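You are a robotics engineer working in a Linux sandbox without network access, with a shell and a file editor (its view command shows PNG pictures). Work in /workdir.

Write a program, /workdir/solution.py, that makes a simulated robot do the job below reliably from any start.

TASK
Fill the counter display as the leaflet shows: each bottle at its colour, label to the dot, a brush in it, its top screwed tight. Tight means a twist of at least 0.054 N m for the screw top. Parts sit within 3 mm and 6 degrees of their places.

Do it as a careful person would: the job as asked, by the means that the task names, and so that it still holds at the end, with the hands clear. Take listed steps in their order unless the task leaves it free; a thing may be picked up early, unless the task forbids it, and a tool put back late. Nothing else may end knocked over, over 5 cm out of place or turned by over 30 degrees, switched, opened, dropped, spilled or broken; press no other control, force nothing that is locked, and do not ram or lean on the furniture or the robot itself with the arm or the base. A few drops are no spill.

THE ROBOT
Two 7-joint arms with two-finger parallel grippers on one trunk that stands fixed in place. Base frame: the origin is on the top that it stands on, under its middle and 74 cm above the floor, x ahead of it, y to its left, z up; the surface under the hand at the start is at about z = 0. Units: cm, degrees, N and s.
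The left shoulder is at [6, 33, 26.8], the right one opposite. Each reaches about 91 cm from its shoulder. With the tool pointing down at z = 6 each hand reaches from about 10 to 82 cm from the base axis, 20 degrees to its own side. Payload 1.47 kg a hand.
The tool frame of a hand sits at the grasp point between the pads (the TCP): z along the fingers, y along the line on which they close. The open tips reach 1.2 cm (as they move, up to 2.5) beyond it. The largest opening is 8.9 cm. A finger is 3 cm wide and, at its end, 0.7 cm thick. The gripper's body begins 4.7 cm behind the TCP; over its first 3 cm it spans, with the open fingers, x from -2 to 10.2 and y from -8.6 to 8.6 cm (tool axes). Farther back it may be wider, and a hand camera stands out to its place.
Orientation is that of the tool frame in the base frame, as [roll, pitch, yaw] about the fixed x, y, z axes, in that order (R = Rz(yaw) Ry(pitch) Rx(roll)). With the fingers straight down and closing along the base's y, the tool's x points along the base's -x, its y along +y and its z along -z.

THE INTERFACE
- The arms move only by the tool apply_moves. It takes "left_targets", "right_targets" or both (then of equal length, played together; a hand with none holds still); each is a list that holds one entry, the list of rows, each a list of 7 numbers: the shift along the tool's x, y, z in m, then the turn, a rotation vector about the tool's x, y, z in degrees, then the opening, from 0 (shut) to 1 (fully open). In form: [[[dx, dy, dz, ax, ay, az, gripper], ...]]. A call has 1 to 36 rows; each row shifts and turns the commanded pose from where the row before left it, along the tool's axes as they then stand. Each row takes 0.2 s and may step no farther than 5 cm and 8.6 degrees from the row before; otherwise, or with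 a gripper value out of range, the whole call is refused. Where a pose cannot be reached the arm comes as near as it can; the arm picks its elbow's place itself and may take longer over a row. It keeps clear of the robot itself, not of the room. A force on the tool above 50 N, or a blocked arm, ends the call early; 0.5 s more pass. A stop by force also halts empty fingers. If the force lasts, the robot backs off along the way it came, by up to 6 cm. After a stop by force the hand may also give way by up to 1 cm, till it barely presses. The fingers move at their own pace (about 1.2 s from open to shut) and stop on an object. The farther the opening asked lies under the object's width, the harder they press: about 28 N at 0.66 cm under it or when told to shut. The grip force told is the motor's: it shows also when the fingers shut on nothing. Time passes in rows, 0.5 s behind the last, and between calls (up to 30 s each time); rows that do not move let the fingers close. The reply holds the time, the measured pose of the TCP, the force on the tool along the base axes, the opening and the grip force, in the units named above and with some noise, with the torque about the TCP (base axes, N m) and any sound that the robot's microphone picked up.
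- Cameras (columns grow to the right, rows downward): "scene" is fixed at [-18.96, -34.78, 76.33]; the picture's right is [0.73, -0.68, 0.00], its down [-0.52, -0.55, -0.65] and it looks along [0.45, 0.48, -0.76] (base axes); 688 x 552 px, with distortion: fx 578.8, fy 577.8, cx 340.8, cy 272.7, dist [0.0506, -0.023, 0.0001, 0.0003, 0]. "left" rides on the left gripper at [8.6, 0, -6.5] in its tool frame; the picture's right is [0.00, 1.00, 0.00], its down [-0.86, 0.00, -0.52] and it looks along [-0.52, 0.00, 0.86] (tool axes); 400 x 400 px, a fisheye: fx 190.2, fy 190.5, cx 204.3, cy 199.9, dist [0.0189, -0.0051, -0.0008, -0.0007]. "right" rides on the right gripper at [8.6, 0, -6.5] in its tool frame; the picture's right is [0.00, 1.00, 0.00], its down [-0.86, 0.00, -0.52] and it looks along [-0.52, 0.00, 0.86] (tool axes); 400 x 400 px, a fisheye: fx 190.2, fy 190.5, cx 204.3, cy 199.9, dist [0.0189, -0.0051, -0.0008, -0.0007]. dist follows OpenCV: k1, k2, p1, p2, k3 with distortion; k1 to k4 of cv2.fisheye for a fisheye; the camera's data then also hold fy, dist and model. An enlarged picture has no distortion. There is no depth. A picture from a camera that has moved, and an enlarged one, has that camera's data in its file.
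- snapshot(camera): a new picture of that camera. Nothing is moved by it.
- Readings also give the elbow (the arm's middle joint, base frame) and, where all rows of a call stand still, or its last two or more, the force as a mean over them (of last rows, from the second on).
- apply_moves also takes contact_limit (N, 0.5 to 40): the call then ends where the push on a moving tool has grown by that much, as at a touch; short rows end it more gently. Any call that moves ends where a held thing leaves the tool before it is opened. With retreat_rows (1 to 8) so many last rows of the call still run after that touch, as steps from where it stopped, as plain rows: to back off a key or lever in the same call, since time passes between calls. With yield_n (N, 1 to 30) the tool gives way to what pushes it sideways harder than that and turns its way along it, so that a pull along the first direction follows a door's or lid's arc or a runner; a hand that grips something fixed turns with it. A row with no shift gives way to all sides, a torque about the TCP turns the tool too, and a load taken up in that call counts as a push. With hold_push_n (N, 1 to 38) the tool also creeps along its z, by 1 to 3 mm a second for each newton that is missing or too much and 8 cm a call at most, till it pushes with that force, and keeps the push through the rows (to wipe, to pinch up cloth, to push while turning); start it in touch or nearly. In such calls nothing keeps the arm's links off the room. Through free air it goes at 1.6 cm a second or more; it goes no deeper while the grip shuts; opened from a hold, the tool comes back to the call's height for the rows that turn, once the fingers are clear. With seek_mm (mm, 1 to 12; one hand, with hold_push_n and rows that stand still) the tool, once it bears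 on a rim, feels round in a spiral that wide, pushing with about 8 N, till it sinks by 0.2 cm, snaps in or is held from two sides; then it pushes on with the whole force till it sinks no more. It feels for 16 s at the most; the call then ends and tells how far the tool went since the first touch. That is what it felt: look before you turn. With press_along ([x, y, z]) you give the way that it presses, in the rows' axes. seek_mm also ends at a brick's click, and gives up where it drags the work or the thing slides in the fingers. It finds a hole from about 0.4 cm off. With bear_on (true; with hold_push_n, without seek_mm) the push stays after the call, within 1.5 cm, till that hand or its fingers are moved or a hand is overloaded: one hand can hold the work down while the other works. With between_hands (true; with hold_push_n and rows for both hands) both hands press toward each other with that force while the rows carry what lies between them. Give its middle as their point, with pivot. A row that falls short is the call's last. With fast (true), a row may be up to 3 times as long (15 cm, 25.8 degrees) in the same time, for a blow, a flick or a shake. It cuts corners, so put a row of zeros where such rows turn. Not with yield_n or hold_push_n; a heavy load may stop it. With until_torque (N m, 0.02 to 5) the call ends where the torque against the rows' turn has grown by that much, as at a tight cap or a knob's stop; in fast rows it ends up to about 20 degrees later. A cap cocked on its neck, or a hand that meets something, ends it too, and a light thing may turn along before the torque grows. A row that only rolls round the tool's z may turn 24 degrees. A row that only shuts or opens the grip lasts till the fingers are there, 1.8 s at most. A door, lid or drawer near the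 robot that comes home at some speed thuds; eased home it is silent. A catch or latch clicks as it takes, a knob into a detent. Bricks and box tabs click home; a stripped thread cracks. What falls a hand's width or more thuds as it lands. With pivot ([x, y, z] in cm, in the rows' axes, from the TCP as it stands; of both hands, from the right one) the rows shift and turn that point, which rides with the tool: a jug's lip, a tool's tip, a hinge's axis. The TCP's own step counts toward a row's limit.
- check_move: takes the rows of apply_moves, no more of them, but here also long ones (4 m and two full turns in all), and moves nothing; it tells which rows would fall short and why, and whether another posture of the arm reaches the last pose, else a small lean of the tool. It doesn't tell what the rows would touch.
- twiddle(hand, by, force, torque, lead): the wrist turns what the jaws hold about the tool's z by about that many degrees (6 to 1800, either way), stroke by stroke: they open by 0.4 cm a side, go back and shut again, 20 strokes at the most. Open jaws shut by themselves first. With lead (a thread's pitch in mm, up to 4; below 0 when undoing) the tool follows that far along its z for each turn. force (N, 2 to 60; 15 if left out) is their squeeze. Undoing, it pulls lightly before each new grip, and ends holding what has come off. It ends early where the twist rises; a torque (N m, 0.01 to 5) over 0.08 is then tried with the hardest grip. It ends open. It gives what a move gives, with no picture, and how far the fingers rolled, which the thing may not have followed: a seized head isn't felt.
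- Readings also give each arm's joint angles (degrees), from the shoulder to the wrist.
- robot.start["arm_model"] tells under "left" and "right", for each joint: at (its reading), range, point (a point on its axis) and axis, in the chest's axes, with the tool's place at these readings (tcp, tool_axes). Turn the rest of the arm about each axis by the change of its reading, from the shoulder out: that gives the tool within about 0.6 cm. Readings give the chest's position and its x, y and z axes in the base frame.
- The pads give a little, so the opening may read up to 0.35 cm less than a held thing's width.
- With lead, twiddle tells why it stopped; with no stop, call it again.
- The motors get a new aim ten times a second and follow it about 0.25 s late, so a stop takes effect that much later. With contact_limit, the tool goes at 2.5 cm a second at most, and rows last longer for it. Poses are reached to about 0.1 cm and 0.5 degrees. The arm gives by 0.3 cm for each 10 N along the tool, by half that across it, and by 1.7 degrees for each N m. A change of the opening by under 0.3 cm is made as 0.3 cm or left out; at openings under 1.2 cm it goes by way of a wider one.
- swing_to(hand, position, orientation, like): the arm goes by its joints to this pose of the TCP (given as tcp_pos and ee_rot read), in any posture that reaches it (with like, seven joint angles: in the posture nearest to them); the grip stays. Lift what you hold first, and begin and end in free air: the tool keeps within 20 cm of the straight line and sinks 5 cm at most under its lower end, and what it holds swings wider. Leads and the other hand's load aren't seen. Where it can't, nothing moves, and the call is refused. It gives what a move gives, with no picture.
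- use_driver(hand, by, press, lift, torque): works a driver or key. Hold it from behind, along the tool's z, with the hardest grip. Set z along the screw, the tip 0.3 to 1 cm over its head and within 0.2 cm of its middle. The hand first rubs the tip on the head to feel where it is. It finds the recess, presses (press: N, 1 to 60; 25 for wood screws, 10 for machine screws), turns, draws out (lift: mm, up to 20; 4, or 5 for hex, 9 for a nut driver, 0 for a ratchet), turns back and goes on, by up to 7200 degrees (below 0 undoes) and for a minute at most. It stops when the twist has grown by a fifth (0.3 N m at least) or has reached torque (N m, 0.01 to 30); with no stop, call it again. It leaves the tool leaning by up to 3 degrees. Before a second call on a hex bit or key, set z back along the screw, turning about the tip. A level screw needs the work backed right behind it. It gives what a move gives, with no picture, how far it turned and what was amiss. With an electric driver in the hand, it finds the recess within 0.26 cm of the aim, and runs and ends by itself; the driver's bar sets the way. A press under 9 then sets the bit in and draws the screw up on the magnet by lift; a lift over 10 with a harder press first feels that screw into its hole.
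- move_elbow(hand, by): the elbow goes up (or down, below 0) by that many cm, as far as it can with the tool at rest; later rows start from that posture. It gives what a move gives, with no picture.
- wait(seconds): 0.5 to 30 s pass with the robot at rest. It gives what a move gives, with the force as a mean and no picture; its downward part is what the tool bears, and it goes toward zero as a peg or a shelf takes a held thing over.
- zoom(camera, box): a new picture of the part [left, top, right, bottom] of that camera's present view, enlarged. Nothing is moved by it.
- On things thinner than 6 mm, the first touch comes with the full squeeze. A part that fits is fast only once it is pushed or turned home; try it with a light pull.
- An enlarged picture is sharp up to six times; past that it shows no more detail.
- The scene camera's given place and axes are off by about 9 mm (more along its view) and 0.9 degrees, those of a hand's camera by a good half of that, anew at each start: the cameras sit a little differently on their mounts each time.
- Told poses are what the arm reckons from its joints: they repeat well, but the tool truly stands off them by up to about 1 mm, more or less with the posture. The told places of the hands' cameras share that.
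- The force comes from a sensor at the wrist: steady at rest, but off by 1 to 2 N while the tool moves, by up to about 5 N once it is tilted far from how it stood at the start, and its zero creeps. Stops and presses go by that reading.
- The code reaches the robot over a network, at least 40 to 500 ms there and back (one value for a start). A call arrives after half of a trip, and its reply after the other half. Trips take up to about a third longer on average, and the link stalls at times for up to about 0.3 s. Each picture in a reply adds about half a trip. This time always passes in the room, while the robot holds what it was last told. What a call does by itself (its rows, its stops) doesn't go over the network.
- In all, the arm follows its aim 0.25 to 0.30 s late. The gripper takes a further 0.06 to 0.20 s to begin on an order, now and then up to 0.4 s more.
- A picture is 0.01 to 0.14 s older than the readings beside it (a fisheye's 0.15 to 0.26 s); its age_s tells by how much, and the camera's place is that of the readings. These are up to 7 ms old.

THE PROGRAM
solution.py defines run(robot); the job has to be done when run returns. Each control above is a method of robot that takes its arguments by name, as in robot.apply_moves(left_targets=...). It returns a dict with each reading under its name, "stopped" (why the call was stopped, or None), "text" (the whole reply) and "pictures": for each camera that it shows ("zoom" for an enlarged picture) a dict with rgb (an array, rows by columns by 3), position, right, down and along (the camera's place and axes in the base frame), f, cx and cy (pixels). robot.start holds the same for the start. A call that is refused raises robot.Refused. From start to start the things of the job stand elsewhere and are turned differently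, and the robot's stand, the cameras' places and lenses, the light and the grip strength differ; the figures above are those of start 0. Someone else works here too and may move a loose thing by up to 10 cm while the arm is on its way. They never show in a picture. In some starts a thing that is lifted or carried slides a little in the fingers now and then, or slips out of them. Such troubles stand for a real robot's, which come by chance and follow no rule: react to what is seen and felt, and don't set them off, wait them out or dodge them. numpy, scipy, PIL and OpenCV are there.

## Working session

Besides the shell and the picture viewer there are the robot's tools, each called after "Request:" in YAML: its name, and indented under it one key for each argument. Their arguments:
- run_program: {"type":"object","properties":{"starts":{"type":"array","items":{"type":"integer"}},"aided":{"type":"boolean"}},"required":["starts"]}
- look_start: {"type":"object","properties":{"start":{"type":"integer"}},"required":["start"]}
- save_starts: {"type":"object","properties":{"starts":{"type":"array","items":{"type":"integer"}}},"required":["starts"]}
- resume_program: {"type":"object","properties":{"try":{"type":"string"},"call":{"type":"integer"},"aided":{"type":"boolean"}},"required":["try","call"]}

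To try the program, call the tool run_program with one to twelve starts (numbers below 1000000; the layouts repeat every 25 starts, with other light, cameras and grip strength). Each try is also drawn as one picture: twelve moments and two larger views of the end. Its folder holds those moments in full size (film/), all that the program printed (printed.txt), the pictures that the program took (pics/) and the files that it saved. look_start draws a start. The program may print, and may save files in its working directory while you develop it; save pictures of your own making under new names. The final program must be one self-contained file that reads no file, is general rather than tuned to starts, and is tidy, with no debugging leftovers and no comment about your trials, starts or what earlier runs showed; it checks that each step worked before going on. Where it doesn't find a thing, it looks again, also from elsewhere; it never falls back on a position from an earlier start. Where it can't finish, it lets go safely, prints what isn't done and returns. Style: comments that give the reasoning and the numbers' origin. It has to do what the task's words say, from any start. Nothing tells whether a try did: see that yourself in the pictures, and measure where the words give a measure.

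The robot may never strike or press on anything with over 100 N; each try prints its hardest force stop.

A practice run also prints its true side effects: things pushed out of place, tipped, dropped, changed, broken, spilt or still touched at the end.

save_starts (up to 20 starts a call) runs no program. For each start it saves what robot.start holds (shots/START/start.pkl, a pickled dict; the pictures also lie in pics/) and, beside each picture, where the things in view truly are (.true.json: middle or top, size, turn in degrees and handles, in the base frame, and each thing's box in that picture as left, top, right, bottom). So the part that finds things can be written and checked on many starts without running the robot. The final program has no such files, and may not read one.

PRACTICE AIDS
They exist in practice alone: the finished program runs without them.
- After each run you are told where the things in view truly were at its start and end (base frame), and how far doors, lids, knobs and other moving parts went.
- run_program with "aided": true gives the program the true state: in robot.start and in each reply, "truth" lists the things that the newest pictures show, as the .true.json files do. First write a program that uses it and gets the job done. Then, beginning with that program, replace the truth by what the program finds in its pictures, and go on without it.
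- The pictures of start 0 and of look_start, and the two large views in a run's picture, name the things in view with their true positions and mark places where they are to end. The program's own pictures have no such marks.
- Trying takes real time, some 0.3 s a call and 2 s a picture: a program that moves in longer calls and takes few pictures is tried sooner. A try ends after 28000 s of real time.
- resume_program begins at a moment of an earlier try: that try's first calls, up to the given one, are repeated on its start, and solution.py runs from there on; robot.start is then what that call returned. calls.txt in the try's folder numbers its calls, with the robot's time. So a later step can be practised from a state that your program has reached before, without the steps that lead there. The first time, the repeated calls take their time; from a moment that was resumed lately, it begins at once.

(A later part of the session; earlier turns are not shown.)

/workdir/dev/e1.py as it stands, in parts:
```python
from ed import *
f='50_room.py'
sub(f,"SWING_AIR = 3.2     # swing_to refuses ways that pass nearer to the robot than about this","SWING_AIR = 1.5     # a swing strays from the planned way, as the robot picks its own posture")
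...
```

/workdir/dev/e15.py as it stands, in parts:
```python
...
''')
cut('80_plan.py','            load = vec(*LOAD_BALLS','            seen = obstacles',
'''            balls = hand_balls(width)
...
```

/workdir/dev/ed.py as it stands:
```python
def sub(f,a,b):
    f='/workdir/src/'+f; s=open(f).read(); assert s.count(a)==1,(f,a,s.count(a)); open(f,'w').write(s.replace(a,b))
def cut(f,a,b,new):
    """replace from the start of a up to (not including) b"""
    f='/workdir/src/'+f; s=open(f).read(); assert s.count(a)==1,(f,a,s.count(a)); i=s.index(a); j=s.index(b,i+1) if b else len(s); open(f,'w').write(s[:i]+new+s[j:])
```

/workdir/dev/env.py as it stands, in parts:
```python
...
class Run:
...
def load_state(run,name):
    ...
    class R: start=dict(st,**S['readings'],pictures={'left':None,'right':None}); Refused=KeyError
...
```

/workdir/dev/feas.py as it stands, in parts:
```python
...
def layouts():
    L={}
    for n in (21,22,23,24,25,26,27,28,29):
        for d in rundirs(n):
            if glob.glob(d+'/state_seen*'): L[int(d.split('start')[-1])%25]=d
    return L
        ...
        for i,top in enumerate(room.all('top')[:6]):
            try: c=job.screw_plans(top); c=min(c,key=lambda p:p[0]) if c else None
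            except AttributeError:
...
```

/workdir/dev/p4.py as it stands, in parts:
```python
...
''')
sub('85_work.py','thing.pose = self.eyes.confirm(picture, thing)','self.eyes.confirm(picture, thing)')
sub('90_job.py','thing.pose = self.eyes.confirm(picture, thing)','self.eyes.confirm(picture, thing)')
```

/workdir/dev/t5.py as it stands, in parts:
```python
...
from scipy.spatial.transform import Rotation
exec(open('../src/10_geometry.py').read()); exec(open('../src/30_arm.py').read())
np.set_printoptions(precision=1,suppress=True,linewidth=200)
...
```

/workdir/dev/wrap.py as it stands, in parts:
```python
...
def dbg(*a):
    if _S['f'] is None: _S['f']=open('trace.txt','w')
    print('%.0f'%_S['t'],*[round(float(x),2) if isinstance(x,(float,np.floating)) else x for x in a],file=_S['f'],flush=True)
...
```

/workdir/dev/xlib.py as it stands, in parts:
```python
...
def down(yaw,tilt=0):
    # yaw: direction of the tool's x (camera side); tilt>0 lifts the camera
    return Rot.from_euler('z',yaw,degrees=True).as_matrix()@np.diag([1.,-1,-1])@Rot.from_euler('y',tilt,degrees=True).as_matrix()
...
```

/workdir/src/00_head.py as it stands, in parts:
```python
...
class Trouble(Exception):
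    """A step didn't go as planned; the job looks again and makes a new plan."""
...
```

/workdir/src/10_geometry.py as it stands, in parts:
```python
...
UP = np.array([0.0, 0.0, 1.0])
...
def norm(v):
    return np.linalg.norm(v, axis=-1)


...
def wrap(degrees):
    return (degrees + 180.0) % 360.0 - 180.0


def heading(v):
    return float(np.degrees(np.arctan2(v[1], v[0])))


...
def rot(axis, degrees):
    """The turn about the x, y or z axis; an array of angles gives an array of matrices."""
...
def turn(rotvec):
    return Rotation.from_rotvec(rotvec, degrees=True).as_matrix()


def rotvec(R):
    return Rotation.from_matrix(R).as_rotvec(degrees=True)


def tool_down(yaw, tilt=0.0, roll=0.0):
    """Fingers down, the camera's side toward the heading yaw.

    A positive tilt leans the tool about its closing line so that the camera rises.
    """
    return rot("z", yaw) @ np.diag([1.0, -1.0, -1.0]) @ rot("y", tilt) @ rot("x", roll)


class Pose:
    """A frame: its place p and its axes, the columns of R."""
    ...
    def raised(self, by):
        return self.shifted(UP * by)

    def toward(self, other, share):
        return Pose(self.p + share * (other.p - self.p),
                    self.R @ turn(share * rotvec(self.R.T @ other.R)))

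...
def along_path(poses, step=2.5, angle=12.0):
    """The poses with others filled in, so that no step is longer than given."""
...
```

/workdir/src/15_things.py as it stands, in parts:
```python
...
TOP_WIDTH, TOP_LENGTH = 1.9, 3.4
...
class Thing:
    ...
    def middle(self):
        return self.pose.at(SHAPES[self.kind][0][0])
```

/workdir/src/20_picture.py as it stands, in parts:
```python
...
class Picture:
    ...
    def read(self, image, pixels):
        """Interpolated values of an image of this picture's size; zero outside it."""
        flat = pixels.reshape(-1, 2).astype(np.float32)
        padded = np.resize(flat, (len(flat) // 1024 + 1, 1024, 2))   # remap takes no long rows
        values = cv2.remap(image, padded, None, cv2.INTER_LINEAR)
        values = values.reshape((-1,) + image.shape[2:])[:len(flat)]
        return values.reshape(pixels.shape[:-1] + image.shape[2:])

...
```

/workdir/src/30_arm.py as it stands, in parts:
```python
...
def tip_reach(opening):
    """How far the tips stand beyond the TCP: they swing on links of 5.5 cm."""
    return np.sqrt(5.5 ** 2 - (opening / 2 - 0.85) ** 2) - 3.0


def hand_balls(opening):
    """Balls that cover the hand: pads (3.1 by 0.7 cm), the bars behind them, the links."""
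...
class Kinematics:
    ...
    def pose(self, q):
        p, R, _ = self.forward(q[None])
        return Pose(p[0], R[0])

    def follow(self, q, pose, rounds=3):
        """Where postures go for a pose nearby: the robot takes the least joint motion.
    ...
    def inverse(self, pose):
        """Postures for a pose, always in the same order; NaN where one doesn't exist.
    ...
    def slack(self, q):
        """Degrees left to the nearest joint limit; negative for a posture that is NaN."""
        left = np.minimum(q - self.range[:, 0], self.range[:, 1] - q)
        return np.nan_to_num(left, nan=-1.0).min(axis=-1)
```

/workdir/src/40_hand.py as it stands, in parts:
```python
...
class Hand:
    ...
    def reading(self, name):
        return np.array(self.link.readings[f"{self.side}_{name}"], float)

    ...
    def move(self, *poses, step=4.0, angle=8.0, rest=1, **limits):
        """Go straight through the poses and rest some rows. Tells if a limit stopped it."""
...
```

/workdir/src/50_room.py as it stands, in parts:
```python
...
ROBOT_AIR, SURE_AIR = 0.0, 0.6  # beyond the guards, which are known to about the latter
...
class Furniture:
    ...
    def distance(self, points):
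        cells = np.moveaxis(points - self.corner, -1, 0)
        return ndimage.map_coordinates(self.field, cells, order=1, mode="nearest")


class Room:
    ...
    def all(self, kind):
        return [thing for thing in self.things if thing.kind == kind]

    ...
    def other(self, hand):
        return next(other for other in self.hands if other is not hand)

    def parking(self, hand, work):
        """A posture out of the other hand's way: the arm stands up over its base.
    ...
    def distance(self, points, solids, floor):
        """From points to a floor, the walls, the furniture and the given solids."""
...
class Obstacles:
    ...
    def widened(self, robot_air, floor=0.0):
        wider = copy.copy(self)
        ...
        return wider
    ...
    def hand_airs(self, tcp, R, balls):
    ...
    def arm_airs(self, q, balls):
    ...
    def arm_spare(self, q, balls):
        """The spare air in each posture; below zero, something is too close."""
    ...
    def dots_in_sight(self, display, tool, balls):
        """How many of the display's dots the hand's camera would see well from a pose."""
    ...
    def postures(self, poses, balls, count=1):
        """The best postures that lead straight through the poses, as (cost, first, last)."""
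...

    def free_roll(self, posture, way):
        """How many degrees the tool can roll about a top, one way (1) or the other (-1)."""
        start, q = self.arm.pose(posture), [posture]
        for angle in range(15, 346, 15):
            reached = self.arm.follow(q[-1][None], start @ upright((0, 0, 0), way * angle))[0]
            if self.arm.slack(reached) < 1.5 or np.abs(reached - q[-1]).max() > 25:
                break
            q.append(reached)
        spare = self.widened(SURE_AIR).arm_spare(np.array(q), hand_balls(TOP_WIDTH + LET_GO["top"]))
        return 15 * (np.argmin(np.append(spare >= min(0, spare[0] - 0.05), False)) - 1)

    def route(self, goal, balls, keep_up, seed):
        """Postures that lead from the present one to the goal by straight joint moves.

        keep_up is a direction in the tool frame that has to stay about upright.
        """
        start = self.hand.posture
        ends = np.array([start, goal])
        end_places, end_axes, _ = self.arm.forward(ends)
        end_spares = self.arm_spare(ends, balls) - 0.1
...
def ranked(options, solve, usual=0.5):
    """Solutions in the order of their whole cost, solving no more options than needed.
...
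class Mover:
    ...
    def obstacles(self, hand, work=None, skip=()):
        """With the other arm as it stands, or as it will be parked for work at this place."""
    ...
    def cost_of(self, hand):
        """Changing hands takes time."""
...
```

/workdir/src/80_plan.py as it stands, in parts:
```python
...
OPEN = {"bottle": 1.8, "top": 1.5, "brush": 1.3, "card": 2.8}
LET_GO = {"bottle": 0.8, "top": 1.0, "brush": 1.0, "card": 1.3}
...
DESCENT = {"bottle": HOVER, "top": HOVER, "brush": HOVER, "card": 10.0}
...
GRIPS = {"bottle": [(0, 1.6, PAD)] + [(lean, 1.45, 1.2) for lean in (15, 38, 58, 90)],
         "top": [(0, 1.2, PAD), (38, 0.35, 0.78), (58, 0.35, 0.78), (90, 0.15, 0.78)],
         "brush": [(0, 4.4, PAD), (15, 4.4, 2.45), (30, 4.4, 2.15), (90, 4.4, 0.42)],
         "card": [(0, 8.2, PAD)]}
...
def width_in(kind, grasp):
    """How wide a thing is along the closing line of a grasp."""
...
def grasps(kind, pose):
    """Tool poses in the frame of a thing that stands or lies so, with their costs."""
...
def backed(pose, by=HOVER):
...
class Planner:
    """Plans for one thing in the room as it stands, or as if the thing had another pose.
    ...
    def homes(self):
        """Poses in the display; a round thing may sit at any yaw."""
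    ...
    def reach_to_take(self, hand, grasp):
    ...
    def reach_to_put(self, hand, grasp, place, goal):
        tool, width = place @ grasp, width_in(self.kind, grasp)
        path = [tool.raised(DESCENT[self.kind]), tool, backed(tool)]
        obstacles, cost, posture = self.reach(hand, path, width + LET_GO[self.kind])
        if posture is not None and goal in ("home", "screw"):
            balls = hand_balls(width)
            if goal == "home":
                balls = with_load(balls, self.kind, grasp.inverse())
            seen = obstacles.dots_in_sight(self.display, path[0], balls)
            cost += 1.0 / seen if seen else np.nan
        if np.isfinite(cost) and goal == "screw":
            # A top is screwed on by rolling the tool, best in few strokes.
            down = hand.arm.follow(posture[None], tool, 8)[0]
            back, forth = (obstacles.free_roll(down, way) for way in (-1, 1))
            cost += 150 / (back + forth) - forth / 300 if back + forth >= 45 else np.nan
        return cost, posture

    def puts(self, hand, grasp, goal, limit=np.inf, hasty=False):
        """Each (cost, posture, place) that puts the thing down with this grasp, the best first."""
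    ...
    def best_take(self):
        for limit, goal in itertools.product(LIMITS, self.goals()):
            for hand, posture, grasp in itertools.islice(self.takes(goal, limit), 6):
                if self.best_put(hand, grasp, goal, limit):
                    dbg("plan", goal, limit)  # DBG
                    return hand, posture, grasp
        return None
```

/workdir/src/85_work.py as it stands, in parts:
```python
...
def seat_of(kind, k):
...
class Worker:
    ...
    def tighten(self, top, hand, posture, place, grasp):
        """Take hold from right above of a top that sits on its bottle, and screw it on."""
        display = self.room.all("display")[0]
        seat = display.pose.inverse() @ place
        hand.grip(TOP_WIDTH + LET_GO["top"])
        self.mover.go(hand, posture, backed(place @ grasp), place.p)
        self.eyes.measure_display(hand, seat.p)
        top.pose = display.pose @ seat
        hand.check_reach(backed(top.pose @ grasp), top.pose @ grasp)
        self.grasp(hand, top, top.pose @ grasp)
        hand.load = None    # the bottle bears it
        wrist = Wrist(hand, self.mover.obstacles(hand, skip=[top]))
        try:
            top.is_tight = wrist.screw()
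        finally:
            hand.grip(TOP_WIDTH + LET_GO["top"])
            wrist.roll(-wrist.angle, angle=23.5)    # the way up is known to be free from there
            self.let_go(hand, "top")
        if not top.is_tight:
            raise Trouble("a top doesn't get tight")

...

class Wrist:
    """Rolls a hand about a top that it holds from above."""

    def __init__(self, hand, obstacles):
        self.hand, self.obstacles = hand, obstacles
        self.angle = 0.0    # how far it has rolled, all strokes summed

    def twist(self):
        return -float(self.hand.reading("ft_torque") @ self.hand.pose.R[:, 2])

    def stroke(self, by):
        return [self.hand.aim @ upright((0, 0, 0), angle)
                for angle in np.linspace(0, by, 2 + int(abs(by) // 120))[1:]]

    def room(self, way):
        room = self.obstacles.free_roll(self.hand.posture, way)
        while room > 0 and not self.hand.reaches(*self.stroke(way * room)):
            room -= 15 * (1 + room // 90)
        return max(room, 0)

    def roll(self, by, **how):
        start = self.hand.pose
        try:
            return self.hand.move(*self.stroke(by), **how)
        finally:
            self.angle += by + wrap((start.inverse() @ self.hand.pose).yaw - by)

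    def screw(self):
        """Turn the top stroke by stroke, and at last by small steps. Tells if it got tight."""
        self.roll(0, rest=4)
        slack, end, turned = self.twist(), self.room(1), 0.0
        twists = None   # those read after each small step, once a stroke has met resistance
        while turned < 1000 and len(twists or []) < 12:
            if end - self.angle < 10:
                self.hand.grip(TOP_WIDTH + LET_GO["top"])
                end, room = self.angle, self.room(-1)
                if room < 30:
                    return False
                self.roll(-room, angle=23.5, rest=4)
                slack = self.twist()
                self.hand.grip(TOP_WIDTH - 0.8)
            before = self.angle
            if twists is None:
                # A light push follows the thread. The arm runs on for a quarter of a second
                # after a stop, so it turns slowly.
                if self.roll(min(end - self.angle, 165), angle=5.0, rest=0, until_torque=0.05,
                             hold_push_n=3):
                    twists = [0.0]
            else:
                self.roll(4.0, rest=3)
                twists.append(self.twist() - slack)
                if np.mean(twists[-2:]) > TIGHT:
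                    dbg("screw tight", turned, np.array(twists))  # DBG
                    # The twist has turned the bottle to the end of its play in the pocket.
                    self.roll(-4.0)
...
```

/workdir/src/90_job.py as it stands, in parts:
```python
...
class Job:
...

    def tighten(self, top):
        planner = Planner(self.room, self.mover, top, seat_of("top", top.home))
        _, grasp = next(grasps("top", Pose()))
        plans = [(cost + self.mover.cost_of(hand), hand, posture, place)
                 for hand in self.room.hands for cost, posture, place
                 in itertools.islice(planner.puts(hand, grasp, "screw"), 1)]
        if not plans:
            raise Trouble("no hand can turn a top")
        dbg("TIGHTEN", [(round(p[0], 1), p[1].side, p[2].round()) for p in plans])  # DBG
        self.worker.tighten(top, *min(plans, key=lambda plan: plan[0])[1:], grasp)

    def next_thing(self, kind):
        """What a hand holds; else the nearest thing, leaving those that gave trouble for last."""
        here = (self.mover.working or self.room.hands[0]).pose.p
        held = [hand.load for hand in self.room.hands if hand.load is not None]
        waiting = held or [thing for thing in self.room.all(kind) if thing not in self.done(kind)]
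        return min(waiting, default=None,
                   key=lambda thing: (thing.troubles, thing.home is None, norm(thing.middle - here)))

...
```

```bash
cd /workdir/dev; cat > f2.py <<'EOF'
from feas import *
L=layouts(); job=load_state(L[16],'seen'); room=job.room; D=room.all('display')[0]
for kind in('bottle','brush','top'):
    for i,t in enumerate(room.all(kind)[:6]): t.pose=D.pose@Pose(seat_of(kind,i)); t.base=D; t.home=i
top=room.all('top')[0]; print(D.pose.p,D.pose.yaw,top.pose.p)
for t in room.things: print(t.kind,t.middle)
_,g=next(grasps('top',Pose())); pl=Planner(room,job.mover,top,seat_of('top',0))
for h in room.hands:
    o=job.mover.obstacles(h,top.pose.p,[top]); print(h.side,room.parking(room.other(h),top.pose.p))
    for c,place in pl.homes():
        tool=place@g; b=hand_balls(2.9); path=along_path([tool.raised(7),tool],3,20)
        rm,rb,_=o.hand_airs(np.array([p.p for p in path]),np.array([p.R for p in path]),b)
        q=h.arm.inverse(tool); q=q[h.arm.slack(q)>3]
        if len(q):
            a=np.transpose(o.arm_airs(q,b)); i=a.min(axis=1).argmax(); s='%d postures, best %s %s'%(len(q),a[i],q[i].round())
        else: s='no posture'
        P=o.postures([tool.raised(7),tool,backed(tool)],b)
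        print('  yaw',int(tool.yaw),'hand %.1f/%.1f'%(rm.min(),rb.min()),s,P and round(P[0][0],1),o.dots_in_sight(D.pose,tool.raised(7),b))
EOF
python3 f2.py
```

```text
[ 17.76 -21.86   0.  ] 7.30064933449459 [  4.95 -20.28   5.5 ]
display [ 17.34 -18.59   1.1 ]
rack [ 23.31 -40.55   2.5 ]
brush [  4.95 -20.28   6.6 ]
brush [  9.91 -19.64   6.6 ]
brush [ 14.87 -19.     6.6 ]
brush [ 19.83 -18.37   6.6 ]
brush [ 24.79 -17.73   6.6 ]
brush [ 29.75 -17.1    6.6 ]
rest [ 36.51 -38.57   0.9 ]
card [ 36.51 -38.57   6.1 ]
bottle [  4.95 -20.28   3.05]
bottle [  9.91 -19.64   3.05]
bottle [ 14.87 -19.     3.05]
top [  4.95 -20.28   7.2 ]
top [  9.91 -19.64   7.2 ]
top [ 14.87 -19.     7.2 ]
top [ 19.83 -18.37   7.2 ]
bottle [ 19.83 -18.37   3.05]
bottle [ 24.79 -17.73   3.05]
top [ 24.79 -17.73   7.2 ]
top [ 29.75 -17.1    7.2 ]
bottle [ 29.75 -17.1    3.05]
left [ 94.7 -25.    0.   55.    0.   35.    0. ]
  yaw 7 hand 0.7/-1.0 55 postures, best [ 0.74 -0.69] [ 51.  29.  44. 111. -26.  50. 116.] [] 4
  yaw 37 hand 0.7/0.4 55 postures, best [0.74 0.38] [ 91.  22.  -0. 112.   0.  46. 128.] 3.4 2
  yaw 67 hand 0.7/0.2 51 postures, best [0.74 0.24] [ 91.  22.  -0. 112.   0.  46. 158.] 4.0 0
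  yaw 97 hand 0.7/-0.5 51 postures, best [ 0.74 -0.52] [-129.  -29. -136.  111.  -26.   50. -154.] [] 0
  yaw 127 hand 0.7/0.2 50 postures, best [0.74 0.53] [-145.  -43. -115.  109.  -46.   59. -112.] 4.5 0
  yaw 157 hand 0.7/0.1 55 postures, best [0.74 0.12] [ 131.   29.  -44.  111.   26.   50. -130.] 4.8 2
  yaw -172 hand 0.7/-1.0 55 postures, best [ 0.74 -0.69] [-73. -22. 163. 112.   9.  46. -88.] [] 3
  yaw -142 hand 0.7/0.4 55 postures, best [0.74 0.38] [ 91.  22.   0. 112.  -0.  46. -52.] 3.3 6
  yaw -112 hand -0.8/-2.3 51 postures, best [-0.8  -1.95] [ 91.  22.  -0. 112.   0.  46. -22.] [] 6
  yaw -82 hand -1.5/-5.3 51 postures, best [-1.5  -4.61] [ 51.  29.  44. 111. -26.  50.  26.] [] 6
  yaw -52 hand -0.1/-2.1 53 postures, best [-0.13 -1.16] [-138.  -35. -125.  110.  -36.   54.   62.] [] 4
  yaw -22 hand 0.7/0.1 55 postures, best [0.74 0.12] [ 28.  72.  88. 107. -73.  83. 110.] 4.3 4
right [ 16.6 -25.2   0.4  55.3   0.9  34.9   0. ]
  yaw 7 hand 0.7/-0.7 48 postures, best [ 0.74 -0.69] [-165.   52. -131.  172. -135.  -58. -165.] [] 4
  yaw 37 hand 0.7/1.1 46 postures, best [0.74 1.11] [-137.   33. -146.  168. -154.  -44. -165.] 8.7 2
  yaw 67 hand 0.7/2.1 46 postures, best [0.74 1.17] [-137.   33. -146.  168. -154.  -44.  165.] 9.2 0
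  yaw 97 hand 0.7/1.7 50 postures, best [0.74 1.1 ] [-124.   29. -154.  166. -161.  -41.  147.] [] 0
  yaw 127 hand 0.7/1.9 46 postures, best [0.74 1.6 ] [-61.  26. 163. 166. 169. -40. 165.] 7.5 0
  yaw 157 hand 0.7/0.1 46 postures, best [0.74 0.12] [-61.  26. 163. 166. 169. -40. 135.] 8.9 2
  yaw -172 hand 0.7/-0.7 46 postures, best [ 0.74 -0.69] [-160.   47. -133.  171. -139.  -54.   21.] [] 3
  yaw -142 hand 0.7/1.1 50 postures, best [0.74 1.11] [-143.   36. -142.  168. -150.  -46.    9.] 12.0 6
  yaw -112 hand -0.8/-1.6 50 postures, best [-0.8  -1.58] [-131.   31. -149.  167. -157.  -43.   -9.] [] 6
  yaw -82 hand -1.5/-3.1 50 postures, best [-1.5 -3.1] [-110.   26. -163.  166. -169.  -40.  -21.] [] 6
  yaw -52 hand -0.1/-0.8 50 postures, best [-0.13 -0.75] [-154.   43. -136.  170. -142.  -51.  -93.] [] 4
  yaw -22 hand 0.7/0.1 50 postures, best [0.74 0.12] [-137.   33. -146.  168. -154.  -44. -105.] 8.9 4
```

```bash
cd /workdir/dev; cat > e2.py <<'EOF'
from ed import *
f='10_geometry.py'
sub(f,"""    def toward(self, other, share):""","""    def screwed(self, degrees):
        \"\"\"Turned about the vertical through its place, the way that tightens a thread.\"\"\"
        return Pose(self.p, rot("z", -degrees) @ self.R)

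    def toward(self, other, share):""")
f='50_room.py'
cut(f,"    def free_roll(self, posture, way):","    def route(",'''    def free_roll(self, posture, way):
        """How many degrees the tool can turn about a top, one way (1) or the other (-1)."""
        start, q = self.arm.pose(posture), [posture]
        for angle in range(15, 346, 15):
            reached = self.arm.follow(q[-1][None], start.screwed(way * angle))[0]
            if self.arm.slack(reached) < 1.5 or np.abs(reached - q[-1]).max() > 25:
                break
            q.append(reached)
        balls = hand_balls(TOP_WIDTH + LET_GO["top"])
        spare = self.widened(SURE_AIR).arm_spare(np.array(q), balls)
        return 15 * (np.argmin(np.append(spare >= min(0, spare[0] - 0.05), False)) - 1)

''')
f='80_plan.py'
sub(f,"""        path = [tool.raised(DESCENT[self.kind]), tool, backed(tool)]
""","""        over = backed(tool) if goal == "screw" else tool.raised(DESCENT[self.kind])
        path = [over, tool, backed(tool)]
""")
sub(f,"""            # A top is screwed on by rolling the tool, best in few strokes.
""","""            # A top is screwed on by turning the hand about it, best in few strokes.
""")
sub(f,"""                    return hand, posture, grasp
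        return None
""","""                    return hand, posture, grasp
        return None

    def best_screwing(self):
        \"\"\"(hand, posture, place, grasp) to turn a top; the hand leans only where it must.\"\"\"
        def solve(option):
            hand, grasp = option
            for cost, posture, place in self.puts(hand, grasp, "screw"):
                return cost, (hand, posture, place, grasp)
            return None

        # With the TCP on the top's axis, a push down adds nothing to the twist that is read.
        tcp = UP * (GRIPS["top"][0][1] + tip_reach(TOP_WIDTH))
        options = [(self.mover.cost_of(hand) + cost, (hand, Pose(tcp, tool_down(0, lean))))
                   for hand in self.room.hands
                   for cost, lean in ((0, 0), (1.2, 15), (1.2, -15), (1.5, 30), (1.5, -30))]
        return next(ranked(options, solve), None)
""")
f='90_job.py'
cut(f,"    def tighten(self, top):","    def next_thing(",'''    def tighten(self, top):
        plan = Planner(self.room, self.mover, top, seat_of("top", top.home)).best_screwing()
        if plan is None:
            raise Trouble("no hand can turn a top")
        dbg("TIGHTEN", plan[0].side, plan[1].round(), np.degrees(np.arcsin(plan[3].R[0, 2])))  # DBG
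        self.worker.tighten(top, *plan)

''')
f='85_work.py'
sub(f,'"""Take hold from right above of a top that sits on its bottle, and screw it on."""','"""Take hold from above of a top that sits on its bottle, and screw it on."""')
sub(f,"""            wrist.roll(-wrist.angle, angle=23.5)    # the way up is known to be free from there
""","""            wrist.roll(-wrist.angle)    # the way up is known to be free from there
""")
cut(f,"class Wrist:","    def room(self, way):",'''class Wrist:
    """Turns a hand about a top that it holds from above."""

    def __init__(self, hand, obstacles):
        self.hand, self.obstacles = hand, obstacles
        self.angle = 0.0    # how far it has turned, all strokes summed
        self.down = -UP @ hand.aim.R    # the top's axis in the tool frame

    def twist(self):
        return float(self.hand.reading("ft_torque")[2])

    def stroke(self, by):
        return [self.hand.aim.screwed(angle)
                for angle in np.linspace(0, by, 2 + int(abs(by) // 120))[1:]]

''')
cut(f,"    def roll(self, by, **how):","    def screw(self):",'''    def roll(self, by, angle=None, **how):
        """Only rows that roll about the tool's own axis may be longer than usual."""
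        start = self.hand.pose
        try:
            angle = angle or (23.5 if self.down[2] > 0.999 else 8.0)
            return self.hand.move(*self.stroke(by), angle=angle, **how)
        finally:
            self.angle += by + wrap(-Pose(R=self.hand.pose.R @ start.R.T).yaw - by)

''')
sub(f,"self.roll(-room, angle=23.5, rest=4)","self.roll(-room, rest=4)")
sub(f,"""                             hold_push_n=3):""","""                             hold_push_n=3, press_along=self.down.tolist()):""")
EOF
python3 e2.py; grep -n "23.5" ../src/*.py
```

```text
../src/85_work.py:295:            angle = angle or (23.5 if self.down[2] > 0.999 else 8.0)
```

```bash
cd /workdir/dev; cat > e3.py <<'EOF'
from ed import *
f='10_geometry.py'
cut(f,"    def screwed(self, degrees):","    def toward(","")
sub('50_room.py',"""            reached = self.arm.follow(q[-1][None], start.screwed(way * angle))[0]
""","""            pose = Pose(start.p, rot("z", -way * angle) @ start.R)
            reached = self.arm.follow(q[-1][None], pose)[0]
""")
f='85_work.py'
sub(f,"""    def __init__(self, hand, obstacles):
        self.hand, self.obstacles = hand, obstacles
        self.angle = 0.0    # how far it has turned, all strokes summed
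        self.down = -UP @ hand.aim.R    # the top's axis in the tool frame
""","""    def __init__(self, hand, obstacles, grasp):
        self.hand, self.obstacles = hand, obstacles
        self.angle = 0.0    # how far it has turned, all strokes summed
        self.down = -UP @ grasp.R   # the top's axis in the tool frame
""")
sub(f,"self.hand.aim.screwed(angle)","self.hand.aim @ Pose(R=turn(angle * self.down))")
sub(f,"self.angle += by + wrap(-Pose(R=self.hand.pose.R @ start.R.T).yaw - by)","self.angle += by + wrap(rotvec(start.R.T @ self.hand.pose.R) @ self.down - by)")
sub(f,"Wrist(hand, self.mover.obstacles(hand, skip=[top]))","Wrist(hand, self.mover.obstacles(hand, skip=[top]), grasp)")
s=open('feas.py').read()
a=s.index("            try: c=job.screw"); b=s.index("    else:")
s=s[:a]+"""            c=Planner(room,job.mover,top,seat_of('top',i)).best_screwing()
            if c:
                h,q,pl,g=c; o=job.mover.obstacles(h,pl.p,[top]); dn=h.arm.follow(q[None],pl@g,8)[0]
            out.append('%s%d(%d+%d)'%(h.side[0],round(np.degrees(np.arcsin(g.R[0,2]))),o.free_roll(dn,-1),o.free_roll(dn,1)) if c else 'NONE%s'%top.middle[:2].round(1))
"""+s[b:]
open('feas.py','w').write(s)
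EOF
python3 e3.py; python3 feas.py screw 16 23 9 22 6
```

```text
16 029_start116 r30(30+15) l0(45+90) l0(90+90) r0(30+345) r0(15+345) r0(15+345) 11s
23 029_start123 r0(45+135) r0(45+285) r0(60+285) r0(90+240) r0(105+240) r0(15+60) 6s
9 028_start109 r0(45+60) l0(15+345) l0(30+330) l0(30+345) l0(60+330) l0(45+345) 6s
22 029_start122 l0(30+330) l0(60+315) l0(45+330) l0(45+345) r0(15+165) r0(15+135) 10s
6 028_start106 r0(60+270) r0(30+315) r0(30+345) r0(30+345) l0(30+315) l0(30+150) 6s
```

```bash
cd /workdir/dev; (timeout 560 python3 feas.py bottle > /tmp/fb.txt 2>&1 &) ; timeout 560 python3 feas.py top > /tmp/ft.txt 2>&1; cat /tmp/fb.txt /tmp/ft.txt
```

```text
0 028_start100 ho0 ho0 ho0 ho0 ho0 ho0 5s
1 028_start101 ho0 ho0 ho0 ho0 ho0 ho0 6s
2 028_start102 ho0 ho0 ho0 ho0 ho0 ho0 6s
3 028_start103 ho0 ho0 ho0 ho0 ho0 ho0 7s
4 028_start104 ho0 ho0 ho0 st1 ho0 ho0 4s
5 028_start105 ho0 ho0 ho0 ho0 st0 ho0 5s
6 028_start106 ho0 ho0 ho0 ho0 ho0 ho0 5s
7 028_start107 ho0 ho0 st0 ho0 NONE[  5.2 -24. ] ho0 3s
8 028_start108 ho0 ho0 ho0 ho0 ho0 ho0 4s
9 028_start109 ho0 ho0 ho0 ho0 ho0 ho0 5s
10 028_start110 ho0 ho0 ho0 ho0 st0 ho0 4s
11 028_start111 ho0 ho0 ho0 ho0 ho0 ho0 4s
12 029_start112 ho0 ho0 ho0 ho0 ho0 ho0 6s
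13 029_start113 ho0 ho0 NONE[14.5 27.6] ho0 ho2 ho2 3s
14 029_start114 ho0 ho0 ho0 ho0 ho0 ho0 6s
15 029_start115 ho0 ho0 st0 ho0 ho0 ho0 7s
16 029_start116 ho0 ho0 ho0 ho0 ho0 ho0 7s
17 029_start117 ho0 ho0 ho0 ho0 ho0 ho0 4s
18 029_start118 ho0 ho0 NONE[ 42.3 -31.7] ho2 ho0 ho0 4s
19 029_start119 ho0 ho0 ho0 ho0 ho0 ho1 4s
20 029_start120 ho0 ho0 ho1 ho0 ho0 ho0 3s
21 029_start121 ho0 ho0 ho0 ho0 ho0 ho0 8s
22 029_start122 ho0 ho0 ho0 st1 ho0 5s
23 029_start123 ho0 ho0 ho0 ho0 ho0 ho0 6s
0 028_start100 sh0 sh0 ho0 ho0 ho0 ho0 18s
1 028_start101 sh0 ho0 ho0 sh0 sh0 ho0 15s
2 028_start102 ho0 ho0 ho0 ho0 ho0 ho0 8s
3 028_start103 ho0 ho0 ho0 sh0 ho0 ho0 16s
4 028_start104 ho0 sh0 ho0 ho0 ho0 ho0 12s
5 028_start105 ho0 ho2 ho0 sh0 NONE[-1.9 40.6] ho0 13s
6 028_start106 ho0 sh0 ho0 ho0 ho0 ho0 11s
7 028_start107 sh0 sh0 sh0 sh1 ho0 ho0 20s
8 028_start108 sh0 sh1 ho0 sh1 sh0 ho0 19s
9 028_start109 sh1 sh0 sh0 ho0 ho0 ho0 20s
10 028_start110 sh0 ho0 sh0 ho0 ho0 ho0 14s
11 028_start111 sh0 NONE[15. 35.] st0 sh0 ho0 ho0 20s
12 029_start112 sh0 ho0 ho0 ho0 ho0 ho0 9s
13 029_start113 sh0 sh0 sh0 ho0 ho0 ho0 22s
14 029_start114 ho0 ho0 sh0 sh0 ho0 sh0 15s
15 029_start115 ho0 ho0 ho1 ho0 ho0 ho0 8s
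16 029_start116 ho0 sh0 ho0 sh0 ho0 ho0 20s
17 029_start117 sh0 sh0 sh0 sh1 ho0 ho0 21s
18 029_start118 sh0 ho0 ho0 sh0 ho0 ho1 11s
19 029_start119 sh0 sh0 ho0 sh0 ho0 ho0 17s
20 029_start120 sh0 ho0 sh2 ho0 ho0 sh0 11s
21 029_start121 sh0 sh0 sh0 ho0 sh0 ho2 21s
22 029_start122 ho0 sh0 ho0 ho0 ho0 ho0 11s
23 029_start123 ho0 ho0 ho0 ho0 ho0 ho0 12s
```

```bash
cd /workdir/dev; cat > f3.py <<'EOF'
from feas import *
L=layouts()
def why(k,kind,xy,n=4,state=None):
    job=load_state(L[k],'seen') if state is None else load_state(*state); room=job.room
    for h in room.hands: h.failed_postures=[]
    th=min(room.all(kind),key=lambda t:norm(t.middle[:2]-xy)); th.marks[:]=0; th.marks[0]=2
    if kind=='top':
        D=room.all('display')[0]
        for kk in('bottle','brush'):
            for i,t in enumerate(room.all(kk)[:6]): t.pose=D.pose@Pose(seat_of(kk,i)); t.base=D; t.home=i
    pl=Planner(room,job.mover,th,seat_of(kind,2)); out=[]; bad=[]
    print('L',k,kind,th.middle,'yaw',int(th.pose.yaw),'axis',th.pose.R[:,2],'near:',[(t.kind,t.middle[:2].round(1)) for t in room.things if t is not th and norm(t.middle-th.middle)<14 and t.base is None],'display',room.all('display')[0].pose.p,int(room.all('display')[0].pose.yaw),'furn %.1f'%room.furniture.distance(th.middle[None])[0])
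    for c,g in grasps(kind,th.pose):
        for h in room.hands:
            cost,q=pl.reach_to_take(h,g); tool=th.pose@g; o=job.mover.obstacles(h,tool.p,[th]); b=hand_balls(width_in(kind,g)+OPEN[kind])
            path=along_path([backed(tool),tool,tool.raised(3)],3,20); rm,rb,_=o.hand_airs(np.array([p.p for p in path]),np.array([p.R for p in path]),b)
            Q=h.arm.inverse(tool); Q=Q[h.arm.slack(Q)>3]
            if not len(Q): continue
            a=np.transpose(o.arm_airs(Q,b)); i=a.min(axis=1).argmax()
            info='%s w%.1f lean%d h%d hand %.1f/%.1f arm %.1f/%.1f %s'%(h.side[0],width_in(kind,g),np.degrees(np.arccos(-tool.R[2,2]*.9999)),heading(-tool.R[:,2]),rm.min(),rb.min(),*a[i],Q[i].round())
            (out if q is not None else bad).append((cost if q is not None else -min(rb.min(),rm.min(),a[i].min()),info))
    for c,i in sorted(out)[:n]: print('   ok %.1f'%c,i)
    for c,i in sorted(bad)[:n]: print('   no',i)
if __name__=='__main__':
    why(7,'bottle',(5.2,-24)); why(13,'bottle',(14.5,27.6)); why(13,'bottle',(12.8,40.9)); why(18,'bottle',(42.3,-31.7)); why(5,'top',(-1.9,40.6)); why(11,'top',(15,35)); why(15,'top',(6.5,-6.1))
EOF
python3 f3.py
```

```text
L 7 bottle [  5.19 -24.03   1.85] yaw 19 axis [0. 0. 1.] near: [] display [15.85  8.09  0.  ] -88 furn 19.1
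   no l w2.8 lean38 h109 hand 0.8/-0.2 arm 1.6/0.3 [ 127.   35.  -41.  113. -132.   -6.  -17.]
   no r w2.8 lean38 h109 hand 0.8/-0.2 arm 0.8/0.3 [ -18.   27.  114.  168.  -28.   68. -162.]
   no r w2.8 lean38 h109 hand 0.8/-0.2 arm 1.6/0.3 [ -90.   14. -164.  169.   -0.   62.   -6.]
   no r w2.8 lean15 h109 hand 0.7/-0.3 arm 0.7/-0.1 [-166.   -7.  -87.  162.  167.  -34. -171.]
L 13 bottle [14.53 27.59  1.85] yaw 20 axis [0. 0. 1.] near: [('bottle', array([21.2, 33.4])), ('top', array([12.6, 21.7])), ('top', array([19.3, 21.4])), ('bottle', array([15.7, 34.9])), ('bottle', array([12.8, 40.9]))] display [20.02 -0.91  0.  ] -84 furn 20.2
   no l w2.8 lean58 h-69 hand 0.3/-0.4 arm 0.3/-0.1 [144.  58. -73. 151.  34.  85. 130.]
   no r w2.8 lean58 h-69 hand 0.3/-0.4 arm 0.3/-0.1 [ 17.  65.  62. 105. 160.  -1. 129.]
   no l w2.8 lean38 h-69 hand 0.0/-0.5 arm 0.0/0.1 [-160.   16. -143.  169.    0.   61.  -16.]
   no l w2.8 lean38 h-69 hand 1.1/-0.5 arm 1.1/0.1 [166.  54. -94. 166.  41.  76. 128.]
L 13 bottle [12.85 40.88  1.85] yaw 80 axis [0. 0. 1.] near: [('bottle', array([21.2, 33.4])), ('bottle', array([14.5, 27.6])), ('bottle', array([15.7, 34.9]))] display [20.02 -0.91  0.  ] -84 furn 20.6
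   ok 7.5 l w2.8 lean15 h80 hand 1.6/0.4 arm 1.1/1.1 [  34.  -17.  -88.  160.  163.  -35. -137.]
   no l w2.8 lean58 h-9 hand -0.3/-0.8 arm -0.3/-0.4 [-102.  -47.  108.  157.   25.   74.  135.]
   no l w2.8 lean38 h-9 hand 0.3/-0.8 arm 0.3/-0.3 [ 113.   31. -115.  172.   15.   60.  -37.]
   no l w2.8 lean38 h-9 hand 0.3/-0.8 arm 0.3/-0.3 [-79. -81.  94. 167.  55.  91. 107.]
   no l w2.8 lean15 h-9 hand 1.2/-1.2 arm 1.2/-1.2 [ 130.    2. -150.  163.  168.  -32.  -19.]
L 18 bottle [ 42.26 -31.73   1.85] yaw 13 axis [0. 0. 1.] near: [('rest', array([ 33.2, -25. ]))] display [18.02 -1.57  0.  ] -88 furn 6.5
   no r w2.8 lean15 h-166 hand -0.5/13.8 arm -0.5/5.8 [-128.    5.  128.  165.   -0.    4.  166.]
   no l w2.8 lean58 h103 hand -0.9/19.7 arm -0.4/18.0 [-158.  -67. -132.  102.    4.  -26.  -55.]
   no r w2.8 lean58 h103 hand -0.9/19.7 arm -0.4/13.0 [-147.  -50. -172.  116.  119.  -70.  -11.]
   no l w2.8 lean38 h103 hand -1.1/19.8 arm -0.9/11.3 [-124. -106.   -0.   36.   14.  -74.  -20.]
L 5 top [-1.86 40.61  0.95] yaw 8 axis [0.99 0.15 0.  ] near: [] display [17.65 13.14  0.  ] 19 furn 15.3
   no l w3.4 lean58 h98 hand 0.3/-0.5 arm 0.3/0.4 [ 118.  -70.  124.  131. -148.  -70.  -56.]
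   no l w1.9 lean32 h-171 hand -0.0/-0.5 arm -0.0/-0.0 [-126.   29.  -50.  152. -143.  -49.  -24.]
   no l w1.9 lean32 h-171 hand -0.0/-0.5 arm -0.0/-0.0 [-126.   29.  -50.  152. -143.  -49.  156.]
   no l w1.9 lean52 h-171 hand -0.0/-0.6 arm -0.0/0.3 [ -18.   -7. -152.  160.   13.   65. -172.]
L 11 top [15.01 35.02  0.95] yaw 102 axis [-0.21  0.98  0.  ] near: [('top', array([24. , 32.9]))] display [16.88  8.78  0.  ] -88 furn 19.6
   no l w3.4 lean58 h12 hand 0.3/-0.7 arm 0.3/0.1 [ -91.   46.   68.  151.  -35.   84. -144.]
   no l w3.4 lean45 h12 hand -0.7/-1.1 arm -0.7/-0.0 [ 87.  53. -84. 161.  45.  84. -42.]
   no l w3.4 lean45 h12 hand 0.3/-1.1 arm 0.3/-0.1 [-112.   13.   95.  164.  -14.   64. -168.]
   no l w3.4 lean25 h12 hand 0.3/-1.3 arm 0.3/-0.2 [ 42. -96. -90. 175. -70. 112.  54.]
L 15 top [ 6.52 -6.2   0.95] yaw 16 axis [0.96 0.29 0.  ] near: [('top', array([17.3, -0.1]))] display [ 18.33 -21.1    0.  ] -89 furn 15.2
   ok 2.8 r w1.9 lean52 h16 hand 0.0/1.1 arm 0.0/1.1 [-166.  -69. -122.  112.  163.  -62.   64.]
   ok 3.1 l w1.9 lean52 h16 hand 0.0/1.1 arm 0.0/1.1 [  41.   22.   22.  139.   59.   52. -151.]
   ok 3.6 l w3.4 lean25 h-73 hand 0.3/0.5 arm 0.3/0.5 [ 90.  23.  -3. 122.   8.  60.   8.]
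   ok 3.7 l w3.4 lean25 h-73 hand 0.3/0.5 arm 0.3/0.5 [ 48.  78.  73.  88. 124. -87.  56.]
   no r w3.4 lean45 h-73 hand 0.3/0.8 arm 0.3/0.4 [137. -32. -83. 173. 158.  16. 143.]
   no l w3.4 lean45 h-73 hand 0.3/0.8 arm 0.3/-0.2 [-141.  -60. -122.   97.  -29.   94. -142.]
   no l w1.9 lean32 h16 hand -0.6/1.2 arm -0.1/1.2 [-134.  -12. -151.  144.   50.   35.   47.]
   no l w1.9 lean32 h16 hand -0.6/1.2 arm 0.3/1.2 [-147.  -42. -142.  114. -168.  -36.   71.]
```

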